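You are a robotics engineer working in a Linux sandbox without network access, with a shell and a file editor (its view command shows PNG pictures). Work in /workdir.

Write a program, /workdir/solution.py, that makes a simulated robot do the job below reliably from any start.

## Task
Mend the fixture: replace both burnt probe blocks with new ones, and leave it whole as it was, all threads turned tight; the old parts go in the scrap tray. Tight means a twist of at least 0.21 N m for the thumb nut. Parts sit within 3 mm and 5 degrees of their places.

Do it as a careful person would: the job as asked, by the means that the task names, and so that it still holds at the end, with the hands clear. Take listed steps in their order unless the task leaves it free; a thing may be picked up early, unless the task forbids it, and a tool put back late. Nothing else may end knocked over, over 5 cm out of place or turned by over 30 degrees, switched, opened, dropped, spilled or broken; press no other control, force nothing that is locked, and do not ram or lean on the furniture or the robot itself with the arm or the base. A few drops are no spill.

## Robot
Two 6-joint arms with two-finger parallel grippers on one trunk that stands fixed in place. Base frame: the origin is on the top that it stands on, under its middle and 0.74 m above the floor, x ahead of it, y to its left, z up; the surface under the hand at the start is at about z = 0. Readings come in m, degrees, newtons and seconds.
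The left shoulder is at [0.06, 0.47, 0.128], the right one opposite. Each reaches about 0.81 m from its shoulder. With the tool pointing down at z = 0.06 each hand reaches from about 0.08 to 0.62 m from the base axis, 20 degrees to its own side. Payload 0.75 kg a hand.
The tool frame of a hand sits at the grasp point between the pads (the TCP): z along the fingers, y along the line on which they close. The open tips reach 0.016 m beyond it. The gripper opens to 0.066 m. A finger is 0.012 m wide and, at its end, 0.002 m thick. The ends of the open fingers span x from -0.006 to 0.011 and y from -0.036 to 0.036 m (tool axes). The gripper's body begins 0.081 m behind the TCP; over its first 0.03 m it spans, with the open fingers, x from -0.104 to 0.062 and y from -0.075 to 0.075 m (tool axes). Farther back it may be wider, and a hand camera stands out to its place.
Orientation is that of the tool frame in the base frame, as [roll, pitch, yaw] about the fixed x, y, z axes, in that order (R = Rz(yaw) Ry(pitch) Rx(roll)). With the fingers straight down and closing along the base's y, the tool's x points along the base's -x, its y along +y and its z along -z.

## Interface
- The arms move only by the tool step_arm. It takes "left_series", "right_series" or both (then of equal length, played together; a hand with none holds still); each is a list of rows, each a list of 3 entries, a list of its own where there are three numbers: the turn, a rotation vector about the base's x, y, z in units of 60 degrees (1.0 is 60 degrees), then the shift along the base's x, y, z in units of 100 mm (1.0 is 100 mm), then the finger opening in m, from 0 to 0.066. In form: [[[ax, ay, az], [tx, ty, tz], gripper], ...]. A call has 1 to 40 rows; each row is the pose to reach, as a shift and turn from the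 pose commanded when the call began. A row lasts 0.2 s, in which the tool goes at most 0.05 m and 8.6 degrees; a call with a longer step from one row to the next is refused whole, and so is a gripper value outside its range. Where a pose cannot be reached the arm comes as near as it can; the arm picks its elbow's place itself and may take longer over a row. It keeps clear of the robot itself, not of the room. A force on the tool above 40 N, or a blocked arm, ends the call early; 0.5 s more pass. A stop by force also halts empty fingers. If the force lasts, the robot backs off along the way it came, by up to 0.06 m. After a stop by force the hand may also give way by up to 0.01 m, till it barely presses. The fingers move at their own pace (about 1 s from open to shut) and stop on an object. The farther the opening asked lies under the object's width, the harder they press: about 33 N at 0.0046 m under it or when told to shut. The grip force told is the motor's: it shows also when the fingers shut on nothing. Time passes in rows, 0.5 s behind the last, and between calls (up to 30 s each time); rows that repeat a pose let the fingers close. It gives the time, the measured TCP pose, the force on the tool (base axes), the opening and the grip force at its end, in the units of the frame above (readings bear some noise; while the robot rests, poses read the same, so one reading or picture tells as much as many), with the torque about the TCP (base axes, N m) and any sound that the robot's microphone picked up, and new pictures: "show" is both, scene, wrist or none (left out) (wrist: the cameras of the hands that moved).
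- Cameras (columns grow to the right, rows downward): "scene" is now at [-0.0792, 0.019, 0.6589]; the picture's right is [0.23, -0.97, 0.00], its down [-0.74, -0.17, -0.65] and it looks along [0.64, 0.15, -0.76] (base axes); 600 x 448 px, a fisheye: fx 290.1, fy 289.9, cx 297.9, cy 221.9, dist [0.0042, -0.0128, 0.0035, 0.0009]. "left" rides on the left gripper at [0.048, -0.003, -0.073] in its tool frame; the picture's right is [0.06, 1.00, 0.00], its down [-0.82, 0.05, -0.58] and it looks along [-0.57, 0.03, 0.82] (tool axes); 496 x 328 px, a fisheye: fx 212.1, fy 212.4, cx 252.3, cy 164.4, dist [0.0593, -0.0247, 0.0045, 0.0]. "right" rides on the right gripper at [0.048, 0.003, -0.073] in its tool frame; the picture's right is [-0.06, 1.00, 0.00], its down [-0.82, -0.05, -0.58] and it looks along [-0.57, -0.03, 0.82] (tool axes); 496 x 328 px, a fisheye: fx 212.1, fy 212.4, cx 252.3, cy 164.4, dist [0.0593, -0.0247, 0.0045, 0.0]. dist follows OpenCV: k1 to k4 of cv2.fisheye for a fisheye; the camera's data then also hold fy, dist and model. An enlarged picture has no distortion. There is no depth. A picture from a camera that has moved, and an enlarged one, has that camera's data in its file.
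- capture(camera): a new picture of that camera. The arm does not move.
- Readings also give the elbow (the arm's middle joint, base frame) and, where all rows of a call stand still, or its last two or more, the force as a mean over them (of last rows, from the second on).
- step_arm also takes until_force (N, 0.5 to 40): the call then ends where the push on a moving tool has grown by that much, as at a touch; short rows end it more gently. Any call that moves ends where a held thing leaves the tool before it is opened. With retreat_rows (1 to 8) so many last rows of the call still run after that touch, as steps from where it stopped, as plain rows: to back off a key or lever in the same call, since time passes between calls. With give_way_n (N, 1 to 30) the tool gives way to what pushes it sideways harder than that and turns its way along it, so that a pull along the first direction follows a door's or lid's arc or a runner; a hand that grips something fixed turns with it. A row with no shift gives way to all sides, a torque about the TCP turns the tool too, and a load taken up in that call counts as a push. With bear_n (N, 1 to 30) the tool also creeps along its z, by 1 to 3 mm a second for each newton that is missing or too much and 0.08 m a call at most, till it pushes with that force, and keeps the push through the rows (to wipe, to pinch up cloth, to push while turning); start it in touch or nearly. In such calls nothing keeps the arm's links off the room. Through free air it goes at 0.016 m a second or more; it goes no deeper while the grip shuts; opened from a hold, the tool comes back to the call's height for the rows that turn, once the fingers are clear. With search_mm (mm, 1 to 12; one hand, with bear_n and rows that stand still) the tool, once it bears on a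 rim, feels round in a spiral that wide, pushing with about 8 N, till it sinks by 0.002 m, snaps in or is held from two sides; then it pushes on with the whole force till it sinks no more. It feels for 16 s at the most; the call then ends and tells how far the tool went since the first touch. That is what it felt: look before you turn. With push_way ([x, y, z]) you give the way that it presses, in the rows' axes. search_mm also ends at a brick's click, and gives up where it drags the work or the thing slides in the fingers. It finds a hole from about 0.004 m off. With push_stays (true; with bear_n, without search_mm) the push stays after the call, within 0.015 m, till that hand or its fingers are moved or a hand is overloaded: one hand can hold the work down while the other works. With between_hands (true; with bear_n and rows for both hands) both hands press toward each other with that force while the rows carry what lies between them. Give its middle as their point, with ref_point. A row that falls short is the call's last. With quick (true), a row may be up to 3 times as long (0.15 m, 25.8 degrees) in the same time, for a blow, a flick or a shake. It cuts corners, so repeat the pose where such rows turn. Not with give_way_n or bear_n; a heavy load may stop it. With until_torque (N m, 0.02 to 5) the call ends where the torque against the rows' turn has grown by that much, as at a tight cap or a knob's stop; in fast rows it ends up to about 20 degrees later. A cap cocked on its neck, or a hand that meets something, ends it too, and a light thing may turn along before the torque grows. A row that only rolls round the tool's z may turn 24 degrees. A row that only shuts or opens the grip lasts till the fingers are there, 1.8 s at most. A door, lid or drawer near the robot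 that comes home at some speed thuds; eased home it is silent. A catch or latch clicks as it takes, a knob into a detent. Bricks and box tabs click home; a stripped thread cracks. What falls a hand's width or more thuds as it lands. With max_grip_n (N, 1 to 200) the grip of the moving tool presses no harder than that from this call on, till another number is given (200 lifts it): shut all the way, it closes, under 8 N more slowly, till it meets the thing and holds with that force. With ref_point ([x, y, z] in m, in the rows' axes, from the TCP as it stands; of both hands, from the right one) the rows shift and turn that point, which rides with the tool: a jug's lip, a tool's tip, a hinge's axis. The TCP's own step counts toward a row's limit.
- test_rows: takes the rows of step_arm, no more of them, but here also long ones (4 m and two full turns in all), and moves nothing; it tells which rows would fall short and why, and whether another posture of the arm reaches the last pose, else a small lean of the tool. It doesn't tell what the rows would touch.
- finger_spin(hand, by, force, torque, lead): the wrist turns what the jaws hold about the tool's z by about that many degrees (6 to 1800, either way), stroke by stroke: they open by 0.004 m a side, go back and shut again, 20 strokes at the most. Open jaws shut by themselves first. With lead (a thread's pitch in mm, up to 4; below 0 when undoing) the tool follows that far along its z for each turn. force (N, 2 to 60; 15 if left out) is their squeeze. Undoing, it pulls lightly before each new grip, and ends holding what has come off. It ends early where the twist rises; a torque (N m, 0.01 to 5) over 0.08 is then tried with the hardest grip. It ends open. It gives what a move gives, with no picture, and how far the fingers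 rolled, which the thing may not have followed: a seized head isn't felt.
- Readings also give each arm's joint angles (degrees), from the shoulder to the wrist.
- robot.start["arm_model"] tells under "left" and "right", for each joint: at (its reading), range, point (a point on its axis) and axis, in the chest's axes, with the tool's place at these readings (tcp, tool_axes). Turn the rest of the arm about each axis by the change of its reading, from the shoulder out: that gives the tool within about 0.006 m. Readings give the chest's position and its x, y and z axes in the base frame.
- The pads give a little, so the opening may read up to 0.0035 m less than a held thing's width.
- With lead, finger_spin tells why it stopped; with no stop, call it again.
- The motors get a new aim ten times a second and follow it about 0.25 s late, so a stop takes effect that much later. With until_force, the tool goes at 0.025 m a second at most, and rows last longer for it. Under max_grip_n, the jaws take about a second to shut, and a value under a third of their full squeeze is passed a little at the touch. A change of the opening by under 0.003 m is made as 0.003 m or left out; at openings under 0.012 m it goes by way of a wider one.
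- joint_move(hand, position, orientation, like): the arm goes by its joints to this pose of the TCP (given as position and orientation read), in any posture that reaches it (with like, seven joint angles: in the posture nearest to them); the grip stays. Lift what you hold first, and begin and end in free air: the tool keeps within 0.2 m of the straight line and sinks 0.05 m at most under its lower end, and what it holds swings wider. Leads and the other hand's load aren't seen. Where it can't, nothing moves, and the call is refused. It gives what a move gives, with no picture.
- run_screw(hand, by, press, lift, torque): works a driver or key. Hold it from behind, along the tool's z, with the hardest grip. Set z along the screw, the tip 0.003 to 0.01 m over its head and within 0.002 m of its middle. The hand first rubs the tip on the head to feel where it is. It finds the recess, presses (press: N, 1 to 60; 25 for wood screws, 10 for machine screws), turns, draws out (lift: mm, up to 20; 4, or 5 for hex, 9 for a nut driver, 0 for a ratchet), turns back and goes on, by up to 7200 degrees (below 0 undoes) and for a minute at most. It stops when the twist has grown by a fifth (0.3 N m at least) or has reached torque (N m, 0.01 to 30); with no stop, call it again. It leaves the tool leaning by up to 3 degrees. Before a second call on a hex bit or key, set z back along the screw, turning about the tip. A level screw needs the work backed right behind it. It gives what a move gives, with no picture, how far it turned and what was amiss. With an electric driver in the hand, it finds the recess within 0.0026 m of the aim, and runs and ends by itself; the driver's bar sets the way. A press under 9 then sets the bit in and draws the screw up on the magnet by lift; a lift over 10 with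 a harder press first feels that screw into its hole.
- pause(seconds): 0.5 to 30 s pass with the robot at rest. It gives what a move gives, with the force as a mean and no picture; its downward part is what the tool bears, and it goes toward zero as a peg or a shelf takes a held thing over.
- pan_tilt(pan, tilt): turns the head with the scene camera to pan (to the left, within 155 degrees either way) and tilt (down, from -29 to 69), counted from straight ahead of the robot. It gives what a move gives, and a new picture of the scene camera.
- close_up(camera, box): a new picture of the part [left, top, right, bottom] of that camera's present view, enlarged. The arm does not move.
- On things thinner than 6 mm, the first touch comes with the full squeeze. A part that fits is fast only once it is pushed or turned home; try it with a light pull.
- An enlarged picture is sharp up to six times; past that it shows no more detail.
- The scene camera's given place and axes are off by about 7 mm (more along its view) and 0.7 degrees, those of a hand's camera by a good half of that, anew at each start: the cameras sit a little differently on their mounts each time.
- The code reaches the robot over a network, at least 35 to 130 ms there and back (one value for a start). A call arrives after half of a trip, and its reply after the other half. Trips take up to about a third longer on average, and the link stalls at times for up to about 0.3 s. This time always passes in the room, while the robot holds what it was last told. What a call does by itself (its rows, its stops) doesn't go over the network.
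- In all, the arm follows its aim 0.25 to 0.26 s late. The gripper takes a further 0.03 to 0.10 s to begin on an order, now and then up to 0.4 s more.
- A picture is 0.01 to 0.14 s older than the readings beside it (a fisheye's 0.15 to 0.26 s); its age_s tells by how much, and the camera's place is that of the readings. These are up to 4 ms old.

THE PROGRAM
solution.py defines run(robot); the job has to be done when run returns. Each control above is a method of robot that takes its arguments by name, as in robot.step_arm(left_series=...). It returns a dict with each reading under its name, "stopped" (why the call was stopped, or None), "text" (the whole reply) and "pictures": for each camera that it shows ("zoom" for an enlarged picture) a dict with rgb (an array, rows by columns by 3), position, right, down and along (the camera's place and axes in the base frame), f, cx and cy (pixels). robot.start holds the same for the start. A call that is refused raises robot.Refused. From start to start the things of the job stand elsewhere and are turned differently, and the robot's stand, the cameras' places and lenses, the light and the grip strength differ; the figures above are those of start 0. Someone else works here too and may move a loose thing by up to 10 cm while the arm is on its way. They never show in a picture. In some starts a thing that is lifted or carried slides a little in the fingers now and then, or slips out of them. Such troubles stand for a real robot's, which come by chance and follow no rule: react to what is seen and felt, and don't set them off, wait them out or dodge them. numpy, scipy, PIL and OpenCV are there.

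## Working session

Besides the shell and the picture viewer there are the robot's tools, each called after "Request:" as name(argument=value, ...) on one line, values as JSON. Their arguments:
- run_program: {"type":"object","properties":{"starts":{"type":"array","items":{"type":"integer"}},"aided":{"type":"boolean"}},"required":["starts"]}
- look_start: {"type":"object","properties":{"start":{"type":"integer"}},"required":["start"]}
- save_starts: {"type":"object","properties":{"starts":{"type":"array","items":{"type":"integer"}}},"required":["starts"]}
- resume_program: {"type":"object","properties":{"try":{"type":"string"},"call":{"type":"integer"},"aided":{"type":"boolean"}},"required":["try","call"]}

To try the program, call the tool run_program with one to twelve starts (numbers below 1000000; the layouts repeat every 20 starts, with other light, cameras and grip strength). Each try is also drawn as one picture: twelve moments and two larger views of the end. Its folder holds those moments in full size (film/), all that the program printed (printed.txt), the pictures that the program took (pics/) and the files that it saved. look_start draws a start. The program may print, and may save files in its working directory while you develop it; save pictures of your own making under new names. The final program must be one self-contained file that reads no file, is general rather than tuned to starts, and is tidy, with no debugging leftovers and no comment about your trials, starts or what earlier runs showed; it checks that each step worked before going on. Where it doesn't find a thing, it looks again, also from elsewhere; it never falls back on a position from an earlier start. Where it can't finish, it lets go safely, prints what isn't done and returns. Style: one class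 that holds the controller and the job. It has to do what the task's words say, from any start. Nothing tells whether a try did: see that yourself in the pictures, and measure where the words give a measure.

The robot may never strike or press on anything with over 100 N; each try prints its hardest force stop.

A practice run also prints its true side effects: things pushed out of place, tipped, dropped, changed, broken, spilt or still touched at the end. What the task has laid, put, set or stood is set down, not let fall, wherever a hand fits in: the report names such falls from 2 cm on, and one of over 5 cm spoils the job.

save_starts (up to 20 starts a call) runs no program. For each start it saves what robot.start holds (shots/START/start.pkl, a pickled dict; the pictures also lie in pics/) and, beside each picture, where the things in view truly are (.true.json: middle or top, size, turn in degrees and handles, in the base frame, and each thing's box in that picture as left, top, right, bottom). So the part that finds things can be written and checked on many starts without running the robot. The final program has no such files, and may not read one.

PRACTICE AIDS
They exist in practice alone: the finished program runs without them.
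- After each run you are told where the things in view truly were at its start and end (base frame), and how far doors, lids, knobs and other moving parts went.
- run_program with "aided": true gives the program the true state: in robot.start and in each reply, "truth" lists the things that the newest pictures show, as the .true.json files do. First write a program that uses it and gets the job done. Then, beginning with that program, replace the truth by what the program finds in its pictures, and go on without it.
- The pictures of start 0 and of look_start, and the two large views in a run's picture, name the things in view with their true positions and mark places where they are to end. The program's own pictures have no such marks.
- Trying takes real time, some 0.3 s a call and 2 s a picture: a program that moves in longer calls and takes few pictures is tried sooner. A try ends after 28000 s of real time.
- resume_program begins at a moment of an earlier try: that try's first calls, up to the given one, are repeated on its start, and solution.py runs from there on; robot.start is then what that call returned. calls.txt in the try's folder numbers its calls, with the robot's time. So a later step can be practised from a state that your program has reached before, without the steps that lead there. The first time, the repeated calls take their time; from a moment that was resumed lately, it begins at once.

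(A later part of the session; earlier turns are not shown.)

```bash
cd /workdir; ls; ls dev; wc -l dev/a_geom.py dev/b_robot.py dev/c_job.py; cat dev/build.py
```

```text
dev
dev_old1
dev_old2
dev_old3
dev_old4
dev_old5
pics
runs
shots
solution.py
start0
tmp.py
tmp2.py
__pycache__
a_geom.py
b_robot.py
build.py
c_job.py
ctl.py
drops.py
edit.py
fing.pkl
fing2.pkl
full.py
hooks.py
lib.py
mont.py
plot.py
stat.py
vis.py
x1.py
x10.py
x11.py
x12.py
x13.py
x14.py
x15.py
x16.py
x17.py
x2.py
x3.py
x4.py
x5.py
x6.py
x7.py
x8.py
x9.py
  572 dev/a_geom.py
  396 dev/b_robot.py
  694 dev/c_job.py
 1662 total
import sys
s=''.join(open('/workdir/dev/'+f).read() for f in ('a_geom.py','b_robot.py','c_job.py'))
if len(sys.argv)>1:
    s+=''.join('\n'+open('/workdir/dev/'+f).read() for f in ('hooks.py','drops.py',sys.argv[1]))
open('/workdir/solution.py','w').write(s)
compile(s,'solution.py','exec')
```

```bash
cd /workdir; cat dev/a_geom.py
```

```text
"""Mend the probe fixture: take it apart, swap the burnt probe blocks, and build it up again.

The arms are soft and their readings are off by some degrees, so every fine move is measured with
the hand's camera: edge models of the fingers, the fixture and the parts are fitted to its pictures.
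Poses are 4 x 4 matrices, lengths are in metres.
"""
from collections import namedtuple
from functools import lru_cache
from itertools import product

import cv2
import numpy as np
from numpy.linalg import inv, norm
from scipy.ndimage import gaussian_filter1d, uniform_filter1d
from scipy.optimize import least_squares
from scipy.spatial.transform import Rotation


# ---------------------------------------------------------------------------------------- geometry

def pose(position=(0, 0, 0), axes=None):
    T = np.eye(4)
    T[:3, 3] = position
    if axes is not None:
        T[:3, :3] = axes
    return T


def shift(x=0.0, y=0.0, z=0.0):
    return pose((x, y, z))


def spin(degrees):
    """A turn about z."""
    return twist([0, 0, 0, 0, 0, np.radians(degrees)])


def swing(degrees):
    """A turn about y."""
    return twist([0, 0, 0, 0, np.radians(degrees), 0])


def twist(v):
    return pose(v[:3], cv2.Rodrigues(np.array(v[3:], float))[0])


def untwist(T):
    return np.r_[T[:3, 3], Rotation.from_matrix(T[:3, :3]).as_rotvec()]


def gap(A, B):
    """The shift and the turn, in base axes, that take pose B to pose A."""
    return np.r_[A[:3, 3] - B[:3, 3], Rotation.from_matrix(A[:3, :3] @ B[:3, :3].T).as_rotvec()]


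def distance(A, B):
    """How far apart two poses are, seen from above."""
    return norm(A[:2, 3] - B[:2, 3])


def moved(T, v):
    return pose(T[:3, 3] + v[:3], twist(v)[:3, :3] @ T[:3, :3])


def at_height(T, z):
    return pose((T[0, 3], T[1, 3], z), T[:3, :3])


def level(T):
    """The upright pose with the same place and heading."""
    return pose(T[:3, 3]) @ spin(heading(T))


def apply(T, points):
    return np.asarray(points) @ T[:3, :3].T + T[:3, 3]


def heading(T):
    """The turn about the vertical, of a part that stands or a tool that points down."""
    return np.degrees(np.arctan2(-T[0, 1], T[1, 1]))


def lean(T):
    """Degrees by which a part is off upright."""
    return np.degrees(np.arccos(np.clip(T[2, 2], -1, 1)))


def pitch(T):
    """Degrees by which a tool is swung about its closing line, from pointing down."""
    return np.degrees(np.arctan2(T[2, 0], -T[2, 2]))


def wrap(degrees, period=360):
    return (degrees + period / 2) % period - period / 2


def grid(*axes):
    return np.stack(np.meshgrid(*axes, indexing="ij"), -1).reshape(-1, len(axes))


def span(limit, step):
    n = int(round(limit / step))
    return np.arange(-n, n + 1) * step


def twists(vectors):
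    T = np.tile(np.eye(4), (len(vectors), 1, 1))
    T[:, :3, 3] = vectors[:, :3]
    T[:, :3, :3] = Rotation.from_rotvec(vectors[:, 3:]).as_matrix()
    return T


def spread(mm, degrees):
    """Six standard deviations of a pose, from one or three in millimetres and in degrees."""
    return np.r_[np.ones(3) * mm / 1000, np.radians(np.ones(3) * degrees)]


# ------------------------------------------------------------------------------------------ shapes

def rect(size_x, size_y, x=0.0, y=0.0):
    return np.array([[-1, -1], [1, -1], [1, 1], [-1, 1]]) * [size_x / 2, size_y / 2] + [x, y]


def ring(diameter, x=0.0, y=0.0, sides=16):
    a = (np.arange(sides) + 0.5) * 2 * np.pi / sides
    return np.c_[np.cos(a), np.sin(a)] * diameter / 2 + [x, y]


def prism(outline, z0, z1, hue, holes=(), foot=True, upper=None):
    """A convex solid. One without a hue only hides things; without foot its lower edges aren't used."""
    n = len(outline)
    i = np.arange(n)
    j = (i + 1) % n
    low = np.c_[outline, np.full(n, z0)]
    high = np.c_[outline if upper is None else upper, np.full(n, z1)]
    normals = np.cross(low[j] - low, high - low)
    normals /= norm(normals, axis=1)[:, None]
    planes = np.r_[np.c_[normals, -(normals * low).sum(1)], [[0, 0, 1, -z1], [0, 0, -1, z0]]]
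    edges = [np.c_[high, high[j], i, np.full(n, n)], np.c_[low, high, i, (i - 1) % n]]
    if foot:
        edges.append(np.c_[low, low[j], i, np.full(n, n + 1)])
    return dict(hue=hue, planes=planes, edges=np.concatenate(edges), height=z1 - z0, thin=False, shiny=False,
                middle=(low + high).mean(0) / 2, holes=[np.c_[h, np.full(len(h), z1)] for h in holes])


def placed(solids, T):
    """The solids, moved by T."""
    back = inv(T)
    return [dict(s, planes=s["planes"] @ back, middle=apply(T, s["middle"]), holes=[apply(T, h) for h in s["holes"]],
                 edges=np.c_[apply(T, s["edges"][:, :3]), apply(T, s["edges"][:, 3:6]), s["edges"][:, 6:]])
            for s in solids]


def unseen(solids):
    return [dict(s, hue=None) for s in solids]


def corners(solids):
    return np.unique(np.concatenate([s["edges"][:, :6].reshape(-1, 3) for s in solids]), axis=0)


def resting(solids, T, point):
    """The pose, turned like T, in which solids stand on a point with their middle over it."""
    x, y, _ = apply(T, solids[0]["middle"])
    return pose(point - np.array([x, y, apply(T, corners(solids))[:, 2].min()])) @ T


def clearance(points, solids):
    """The least gap between some points and some solids; below zero where they cut."""
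    return min((points @ s["planes"][:, :3].T + s["planes"][:, 3]).max(1).min() for s in solids)


def walls(size_x, size_y, height):
    """The rim of a tray."""
    return [prism(outline, 0, height, None) for side in (-1, 1) for outline in (
        rect(0.006, size_y, x=side * (size_x / 2 - 0.003)), rect(size_x, 0.006, y=side * (size_y / 2 - 0.003)))]


def finger_tips(opening, length=0.024, margin=0.0):
    """The tapering ends of both fingers, in the tool frame."""
    solids = []
    for side in (-1, 1):
        cuts = []
        for back in (length, 0.0):
            x0, x1 = -0.0013 - 0.357 * back - margin, 0.0087 + 0.196 * back + margin
            y0, y1 = -0.00015 + 0.099 * back - margin, 0.00146 + 0.45 * back + margin
            cuts.append(rect(x1 - x0, y1 - y0, (x0 + x1) / 2, side * (opening + y0 + y1) / 2))
        solids.append(prism(cuts[0], TIP - length, TIP + margin, "dark", foot=False, upper=cuts[1]))
    return solids


def gripper(opening):
    """What the gripper hides from its own camera."""
    knuckles = [prism(rect(0.03, 0.07, 0.017, side * (opening / 2 + 0.041)), -0.055, -0.032, None)
                for side in (-1, 1)]
    return unseen(finger_tips(opening, 0.065, 0.0004)) + knuckles


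@lru_cache
def hull_points(opening):
    """Points all over the fingers, the near face of the gripper's body and the wrist, in the tool frame."""
    cuts = [corners(finger_tips(opening, length)) for length in np.arange(0.003, 0.075, 0.004)]
    body = grid(np.linspace(-0.104, 0.062, 12), np.linspace(-0.075, 0.075, 11), [-0.081])
    wrist = np.c_[ring(0.09, sides=8), np.full(8, -HAND)]
    return np.unique(np.concatenate(cuts + [body, wrist]), axis=0)


def finger_room(G, opening, solids):
    """The least gap between some solids and a gripper that comes to the pose G along its z."""
    points = hull_points(opening)
    return clearance(apply(G, np.r_[points, points - [0, 0, 0.035]]), solids)


HAND = 0.2                        # from the wrist to the TCP
TIP = 0.016                       # the finger tips lie this far beyond the TCP
TIPS = shift(0.0037, 0, TIP)      # their middle, in the tool frame
DOWN = np.diag([-1.0, 1, -1, 1])  # a tool that points down
STUDS = (-0.07, 0.07)             # along the fixture
POCKETS = (-0.034, 0.0, 0.034)
PITCH = 0.00125

BASE = ([prism(rect(0.11, 0.2), 0.0, 0.0295, "pale"), prism(rect(0.043, 0.099), 0.03, 0.038, "dark")]
        + [prism(ring(0.018, 0, y, 8), 0.03, 0.049, None) for y in STUDS]
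        + [prism(ring(0.008, 0, y, 6), 0.049, 0.079, None) for y in STUDS])
WINDOWS = [ring(0.023, 0, y) for y in POCKETS]
STUD_HOLES = [ring(0.009, 0, y, 8) for y in STUDS]
FLIP = shift(z=0.021) @ swing(180)  # turns a nut over, about the middle of its head


def nut_shape():
    hole = [ring(0.0088, sides=8)]
    head = prism(ring(0.0305, sides=12), 0.005, 0.016, "brass", hole)
    collar = prism(ring(0.018, sides=12), 0.016, 0.021, "brass", hole, foot=False)
    return [dict(head, shiny=True)] + placed([dict(collar, shiny=True, thin=True)], FLIP)


def block_shape(body_hue, pin_hue):
    pins = [prism(ring(0.0026, x, y, 6), 0.018, 0.038, pin_hue, foot=False, upper=ring(0.0018, x, y, 6))
            for x in (-0.008, 0, 0.008) for y in (-0.004, 0.004)]
    return [prism(rect(0.036, 0.024), 0, 0.018, body_hue)] + [dict(pin, thin=True) for pin in pins]


# Each part has its origin under its middle and is gripped across its x. Heights in the fixture: entry,
# where it first meets it; stop, where it comes to rest when put on; seat, where it belongs.
# hold is the height above its underside at which the finger tips take it.
KINDS = {
    "nut": dict(solids=nut_shape(), hue="gold", size=(0.03, 0.03, 0.016), period=30,
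                entry=0.08, stop=0.0745, seat=0.067, hold=0.007, opening=0.044),
    "nest plate": dict(solids=[prism(rect(0.054, 0.176), 0, 0.010, "blue", WINDOWS + STUD_HOLES)],
                       hue="blue", size=(0.054, 0.176, 0.010), period=180,
                       entry=0.08, stop=0.057, seat=0.057, hold=0.0015, opening=0.066),
    "guide plate": dict(solids=[prism(rect(0.05, 0.176), 0, 0.008, "gold", WINDOWS + STUD_HOLES)],
                        hue="gold", size=(0.05, 0.176, 0.008), period=180,
                        entry=0.08, stop=0.049, seat=0.049, hold=0.0015, opening=0.066),
    "block": dict(solids=block_shape("pale", "gold"), hue="pale", size=(0.036, 0.024, 0.018), period=180,
                  entry=0.049, stop=0.03, seat=0.03, hold=0.0095, opening=0.05),
    "burnt block": dict(solids=block_shape("brown", "black"), hue="brown", size=(0.036, 0.024, 0.018), period=180,
                        entry=0.049, stop=0.03, seat=0.03, hold=0.0115, opening=0.05),
}
SCRAP_TRAY = dict(solids=[prism(rect(0.112, 0.142), 0, 0.025, "red", foot=False, upper=rect(0.12, 0.15))],
                  kind="scrap tray", hue="red", size=(0.12, 0.15, 0.025))
BLOCK_TRAY = dict(hue="blue", size=(0.1, 0.15, 0.016))
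TRAY_FLOOR = 0.004


# ---------------------------------------------------------------------------------------- pictures

def camera_pose(picture):
    u, _, v = np.linalg.svd(np.array([picture["right"], picture["down"], picture["along"]]).T)
    return pose(picture["position"], u @ v)


def project(picture, points):
    """Pixels of points that are given in the camera's frame."""
    x, y, z = np.moveaxis(np.asarray(points, float), -1, 0)
    if "dist" in picture:
        r = np.hypot(x, y) + 1e-12
        angle = np.arctan2(r, z)
        scale = angle * np.polyval(np.r_[picture["dist"][::-1], 1], angle ** 2) / r
    else:
        scale = 1 / np.maximum(z, 1e-4)
    return np.stack([picture["cx"] + picture["f"] * scale * x,
                     picture["cy"] + picture.get("fy", picture["f"]) * scale * y], -1)


def ramp(x, zero, one):
    return np.clip((x - zero) / (one - zero), 0, 1)


def hue_map(rgb, hue):
    """How well each pixel suits a hue, from 0 to 1."""
    rgb = np.asarray(rgb, np.float32)
    r, g, b = np.moveaxis(np.log(rgb + 8), -1, 0)
    if hue == "blue":
        return ramp(b - g, 0.12, 0.3) * ramp(b - r, 0.3, 0.5)
    if hue == "gold":
        return ramp(g - b, 0.25, 0.45) * ramp(r - g, -0.25, -0.08)
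    if hue == "brass":  # gold, or white with glare
        return np.maximum(hue_map(rgb, "gold"), ramp(rgb[..., 0], 225, 245))
    if hue == "green":
        return ramp(g - r, 0.15, 0.3) * ramp(b - g, 0.08, -0.05)
    if hue == "red":
        return ramp(r - g, 0.55, 0.8) * ramp(g - b, 0.6, 0.4)
    if hue == "brown":
        return ramp(r - g, 0.08, 0.18) * ramp(r - g, 0.65, 0.5) * ramp(g - b, 0.02, 0.12) * ramp(g - b, 0.75, 0.55)
    if hue == "black":
        return ramp(rgb.mean(-1), 45, 25)
    if hue == "pale":
        return ramp(abs(r - g), 0.3, 0.18) * ramp(abs(b - g), 0.4, 0.27) * ramp(rgb.mean(-1), 45, 70)
    return ramp(rgb.mean(-1), 115, 90) * ramp(g - r, 0.33, 0.2) * ramp(b - r, 0.5, 0.35)


def pixels(image, uv):
    uv = uv.astype(np.float32)
    return cv2.remap(image, uv[..., 0], uv[..., 1], cv2.INTER_LINEAR)


def hidden(points, eye, solids):
    """Which points have a solid between them and the eye."""
    out = np.zeros(len(points), bool)
    for solid in solids:
        planes = solid["planes"]
        a = points @ planes[:, :3].T + planes[:, 3]
        b = planes[:, :3] @ eye + planes[:, 3]
        t = a / np.where(abs(a - b) < 1e-12, 1e-12, a - b)
        enter = np.where((a > 0) & (b <= 0), t, 0).max(1)
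        leave = np.where((a <= 0) & (b > 0), t, 1).min(1)
        out |= ~((a > 0) & (b > 0)).any(1) & (enter < leave)
    return out


def in_front(view, solids):
    """Solids that cover the same part of a view, but lie before all else."""
    eye = pose(view["camera"][:3, 3])
    return placed(solids, eye @ np.diag([0.1, 0.1, 0.1, 1]) @ inv(eye))


def edge_points(solid, eye, up, step):
    """Rows of point, tangent, inward direction and a flag that marks the outline."""
    edges, normals = solid["edges"], solid["planes"][:, :3]
    wall, other = edges[:, 6:].astype(int).T
    toward = eye - solid["middle"]
    facing = solid["planes"] @ np.r_[eye, 1] / norm(toward)
    shows, at_end = facing > 0, other >= len(facing) - 2
    outline = shows[wall] != shows[other]
    used = outline | (at_end & shows[other] & (facing[wall] * solid["height"] > 0.002))
    if solid["shiny"]:  # faces that mirror the mat don't stand out from it
        shows &= 2 * (normals @ toward) * (normals @ up) - toward @ up > -0.3 * norm(toward)
        used = np.where(at_end, shows[wall] != shows[other], outline)
    lines = [np.c_[edges[:, :6], -normals[np.where(shows[other], wall, other)], outline][used]]
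    if shows[-2]:
        lines += [np.c_[h, np.roll(h, -1, 0), (h - h.mean(0)) / norm(h[0] - h.mean(0)), np.zeros(len(h))]
                  for h in solid["holes"]]
    lines = np.concatenate(lines)
    way = lines[:, 3:6] - lines[:, :3]
    length, ray = norm(way, axis=1), eye - lines[:, :3]
    n = np.maximum(1, np.round(norm(np.cross(way, ray), axis=1) / norm(ray, axis=1) / step)).astype(int)
    k = np.repeat(np.arange(len(lines)), n)
    points = lines[k, :3] + way[k] * ((np.arange(len(k)) - (np.cumsum(n) - n)[k] + 0.5) / n[k])[:, None]
    return np.c_[points, way[k] / length[k, None], lines[k, 6:]]


def visible_edges(view, solids, T, step):
    """The edges of solids at pose T that a view shows: points, pixels, outward normals, hues and two flags."""
    M = inv(view["camera"]) @ T
    eye = inv(M)[:3, 3]
    rows, hues = [], []
    for solid in solids:
        if solid["hue"]:
            e = edge_points(solid, eye, T[2, :3], step)
            toward = eye - e[:, :3]
            near = e[:, :3] + 0.0008 * toward / norm(toward, axis=1)[:, None] + 0.0003 * e[:, 6:9]
            covered = hidden(near, eye, [s for s in solids if s is not solid])
            e = e[~covered & ~hidden(apply(T, near), view["camera"][:3, 3], view["screens"])]
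            rows.append(np.c_[e, np.full(len(e), solid["thin"])])
            hues += [solid["hue"]] * len(e)
    e, hues = np.concatenate(rows), np.array(hues)
    local = apply(M, e[:, :3])
    uv = project(view, local)
    along = project(view, apply(M, e[:, :3] + 1e-4 * e[:, 3:6])) - uv
    inward = project(view, apply(M, e[:, :3] + 1e-4 * e[:, 6:9])) - uv
    normal = along[:, ::-1] * [-1, 1] / (norm(along, axis=1)[:, None] + 1e-12)
    normal *= np.where((inward * normal).sum(1) > 0, -1, 1)[:, None]
    shown = (local[:, 2] > 0.01) & (uv > 4).all(1) & (uv < np.array(view["rgb"].shape[1::-1]) - 5).all(1)
    return e[shown, :3], uv[shown], normal[shown], hues[shown], e[shown, 9] > 0, e[shown, 10] > 0


def seek_edges(view, uv, normal, outline, hues, reach):
    """Search along the normals for edges with the right hue inside; gives offsets and scores."""
    s = span(reach + 5, 0.5)
    line = uv[:, None] + s[None, :, None] * normal[:, None]
    along = (normal[:, ::-1] * [-1, 1])[:, None]
    image = view["rgb"].astype(np.float32)
    profile = sum(pixels(image, line + k * along) for k in (-1, 0, 1)) / 3
    slope = 2 * norm(gaussian_filter1d(profile, 1.2, axis=1, order=1), axis=2)
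    suits = np.zeros(slope.shape)
    for hue in set(hues):
        suits[hues == hue] = hue_map(profile[hues == hue], hue)
    suits = uniform_filter1d(suits, 5, axis=1)
    inside = np.roll(suits, 5, 1)
    fall = np.maximum(inside - np.roll(suits, -5, 1), 0)
    gate = np.where(outline[:, None], np.maximum(fall, 0.15 * inside), (inside + fall) / 2)
    peak = (slope >= np.roll(slope, 1, 1)) & (slope > np.roll(slope, -1, 1)) & (slope > 4) & (abs(s) <= reach)
    score = peak * gate * slope / (slope + 12)
    i = np.arange(len(uv))
    j = np.clip((score * np.exp(-0.5 * (s / reach) ** 2)).argmax(1), 1, len(s) - 2)
    before, at, after = slope[i, j - 1], slope[i, j], slope[i, j + 1]
    return s[j] + 0.25 * np.clip((before - after) / np.minimum(before - 2 * at + after, -1e-6), -2, 2), score[i, j]


def outline_scores(view, solids, T, candidates, blur=3.0):
    """For candidate poses near T: how well the outline parts the solids' hue from its surroundings."""
    points, _, normal, hues, outline, _ = visible_edges(view, solids, T, 0.004)
    score = np.zeros(len(candidates))
    M = inv(view["camera"]) @ candidates
    for hue in set(hues[outline]):
        k = outline & (hues == hue)
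        uv = project(view, points[k] @ M[:, :3, :3].transpose(0, 2, 1) + M[:, None, :3, 3])
        suits = cv2.GaussianBlur(hue_map(view["rgb"], hue).astype(np.float32), (0, 0), blur)
        score += (pixels(suits, uv - 1.5 * blur * normal[k]) - pixels(suits, uv + 1.5 * blur * normal[k])).sum(1)
    return score / max(outline.sum(), 10)


# share: of the edge points, those that agree (thin pins may fail to show); merit: the same of all points,
# lower where they are few, and glaring pins count in part; information: how well the pose is known, in its own axes.
Fit = namedtuple("Fit", "pose share merit information")


def best(fits):
    return max(fits, key=lambda f: f.merit)


def fit(sights, prior, sigma, start=None, reach=12, step=0.003):
    """Fit one pose to the edges in sights, a list of (view, solids)."""
    T = prior if start is None else start
    stiffness = np.diag(sigma ** -2.0)
    for r in [reach * 0.55 ** k for k in range(8) if reach * 0.55 ** k > 2.6] + [2.5, 2.5]:
        found, scores, thick, glare = [], [], [], []
        for view, solids in sights:
            points, uv, normal, hues, outline, thin = visible_edges(view, solids, T, step)
            if len(points):
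                offset, score = seek_edges(view, uv, normal, outline, hues, r)
                found.append((view, inv(view["camera"]), points, normal, (uv * normal).sum(1) + offset))
                scores.append(score)
                thick.append(~thin)
                glare.append(thin * (hues == "gold") * hue_map(pixels(view["rgb"], uv[None])[0], "pale"))
        if sum(map(len, scores)) < 12:
            return Fit(T, 0.0, 0.0, np.zeros((6, 6)))
        scores, thick = np.concatenate(scores), np.concatenate(thick)

        def misses(at):
            return np.concatenate([(project(v, apply(back @ at, p)) * n).sum(1) - o for v, back, p, n, o in found])

        for scale in (r / 1.5, r / 2.5, r / 4):
            e = misses(T)
            J = np.stack([(misses(T @ twist(d)) - e) / 1e-5 for d in np.eye(6) * 1e-5], 1)
            weight = scores / (1 + (e / scale) ** 2) ** 2 / (2 * max(scale, 0.6)) ** 2
            information = J.T @ (J * weight[:, None])
            pull = J.T @ (weight * e) + stiffness @ untwist(inv(prior) @ T)
            T = T @ twist(-np.linalg.solve(information + stiffness, pull))
    agree = (abs(misses(T)) < 1.3) & (scores > 0.08)
    share = max(agree.mean(), agree[thick].sum() / max(thick.sum(), 30))
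    return Fit(T, share, np.maximum(agree, 0.7 * np.concatenate(glare)).sum() / (len(agree) + 40), information)


def wrong_way_up(view, T):
    """Whether a nut at T shows the other end: one is plain, on the other the collar's edge stands out."""
    eye = apply(inv(T), view["camera"][:3, 3])
    if abs(eye[2]) < 0.6 * norm(eye):
        return False
    spokes = ring(2, sides=48)[:, None] * np.arange(0.0065, 0.013, 0.0004)[:, None]
    spokes = apply(T if eye[2] > 0 else T @ FLIP, np.dstack([spokes, np.full(spokes.shape[:2], 0.016)]))
    light = pixels(view["rgb"], project(view, apply(inv(view["camera"]), spokes))).mean(2)
    light = uniform_filter1d(np.log(light + 20), 3, axis=0, mode="wrap")
    kinks = abs(light[:, :-6] + light[:, 6:] - 2 * light[:, 3:-3]).max(1)
    kinks[hidden(spokes[:, -1], view["camera"][:3, 3], view["screens"])] = 0
    return (np.percentile(kinks, 75) > 0.17) == (eye[2] > 0)


def silhouettes(view, hue):
    """Outlines of the patches of a hue in a picture. Pale ones are also split into warm and cold."""
    masks = [hue_map(view["rgb"], hue) > 0.5]
    if hue == "pale":
        red, _, blue = np.moveaxis(np.log(cv2.GaussianBlur(view["rgb"], (0, 0), 1) + 8.0), -1, 0)
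        masks += [masks[0] & (red - blue + 0.2 * (red - 5) > cut) for cut in (-0.06, 0.0, 0.06, 0.12, 0.18)]
    found = []
    for mask in masks:
        mask = cv2.morphologyEx(mask.astype(np.uint8), cv2.MORPH_OPEN, np.ones((5, 5), np.uint8))
        for contour in cv2.findContours(mask, cv2.RETR_LIST, cv2.CHAIN_APPROX_SIMPLE)[0]:
            reach = (contour[:, 0] @ ring(2).T).max(0)
            if cv2.contourArea(contour, True) < -150 and all(abs(reach - other).max() > 3 for other in found):
                found.append(reach)
    return found


def fill_silhouette(view, solid, reach, turns):
    """Place a solid, turned in given ways, so that it fills an outline; gives poses and misfits, the best first.

    The outline is given by how far it reaches in sixteen directions of an undistorted picture.
    """
    ways, camera = ring(2), view["camera"]
    points = (corners([solid]) - solid["middle"]) @ turns.transpose(0, 2, 1)
    uv, depth = np.tile(reach @ ways / 8, (len(turns), 1)), np.full(len(turns), 0.2)
    for _ in range(4):
        ray = np.c_[(uv - [view["cx"], view["cy"]]) / view["f"], np.ones(len(uv))]
        to_mat = (camera[2, 3] + points[..., 2].min(1)) / np.maximum(-ray @ camera[2, :3], 0.1)
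        depth = np.minimum(np.maximum(depth, 0.1), to_mat)
        middles = ray * depth[:, None]
        own = (project(view, points @ camera[:3, :3] + middles[:, None]) @ ways.T).max(1)
        uv, depth = uv + (reach - own) @ ways / 8, depth * own.mean(1) / reach.mean()
    poses = np.tile(np.eye(4), (len(turns), 1, 1))
    poses[:, :3, :3], poses[:, :3, 3] = turns, apply(camera, middles) - turns @ solid["middle"]
    misfit = np.sqrt(abs(reach - own) + 0.5).mean(1) + 10 * (poses[:, 2, 3] > 0.12)
    return poses[misfit.argsort()], np.sort(misfit)


def match_silhouettes(view, part, wanted):
    """For each patch of a part's colour in a wanted place: the best upright pose, and the best of any."""
    body, random = part["solids"][0], np.random.default_rng(0)
    turns = Rotation.from_quat(random.normal(size=(4000, 4))).as_matrix()
    faces = [(0, 0)] if "plate" in part["kind"] else [(0, 0), (90, 0), (-90, 0), (0, 90), (0, -90)]
    turns = turns[turns[:, 2, 2] > (-0.5 if "block" in part["kind"] else -0.1)]
    rough = [(*fill_silhouette(view, body, reach, turns[:400]), reach) for reach in silhouettes(view, part["hue"])]
    rough = sorted((entry for entry in rough if wanted(entry[0][0])), key=lambda entry: entry[1][0])
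    for _, _, reach in rough[:8]:
        guesses = []
        for face in faces:
            lying = Rotation.from_euler("xyz", [(*face, yaw) for yaw in range(0, 180, 12)], degrees=True)
            guesses += list(fill_silhouette(view, body, reach, lying.as_matrix())[0][:4])
        for T in fill_silhouette(view, body, reach, turns)[0][:20]:
            nearby = Rotation.from_rotvec(random.normal(0, 0.07, (80, 3))).as_matrix() @ T[:3, :3]
            guesses.append(fill_silhouette(view, body, reach, nearby)[0][0])
        sights = [(view, part["solids"])]
        yield (best(fit(sights, T, spread(10, [1, 1, 10]), reach=10, step=0.002) for T in guesses[:4]).pose,
               best(fit(sights, T, spread(10, 10), reach=10, step=0.002) for T in guesses).pose)


def plan_view(view, z):
    """The picture, laid onto the level z and sampled on MAP."""
    local = apply(inv(view["camera"]), np.dstack([MAP, np.full(MAP.shape[:2], z)]))
    return pixels(view["rgb"], np.where(local[..., 2:] > 0.01, project(view, local), -9))


CELL = 0.002
MAP = np.stack(np.meshgrid(np.arange(-0.2, 0.7, CELL), np.arange(-0.6, 0.6, CELL), indexing="ij"), -1)


def patches(view, hue, z, least, most, where=True):
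    """Poses (x across, y along) of the patches of a hue on level z whose two sides lie between bounds."""
    mask = np.uint8(where & (hue_map(plan_view(view, z), hue) > 0.5))
    out = []
    for contour in cv2.findContours(mask, cv2.RETR_EXTERNAL, cv2.CHAIN_APPROX_SIMPLE)[0]:
        (column, row), (wide, high), angle = cv2.minAreaRect(contour)
        sides = (np.sort([wide, high]) + 1) * CELL
        if all(sides > least) and all(sides < most):
            x, y = MAP[0, 0] + np.array([row, column]) * CELL
            out.append(shift(x, y) @ spin(wrap((0 if wide > high else 90) - angle, 180)))
    return out


def on_map(image, points):
    """The values that an image on MAP has at some points."""
    cells = np.round((np.asarray(points)[..., :2] - MAP[0, 0]) / CELL).astype(int)
    return image[tuple(np.moveaxis(np.clip(cells, 0, np.array(image.shape) - 1), -1, 0))]


def mark(mask, T, outline):
    """Fill an outline, given in the frame T, into a mask on MAP."""
    cells = (apply(T, np.c_[outline, np.zeros(len(outline))])[:, :2] - MAP[0, 0]) / CELL
    return cv2.fillPoly(mask, [np.round(cells[:, ::-1]).astype(np.int32)], 1)
```

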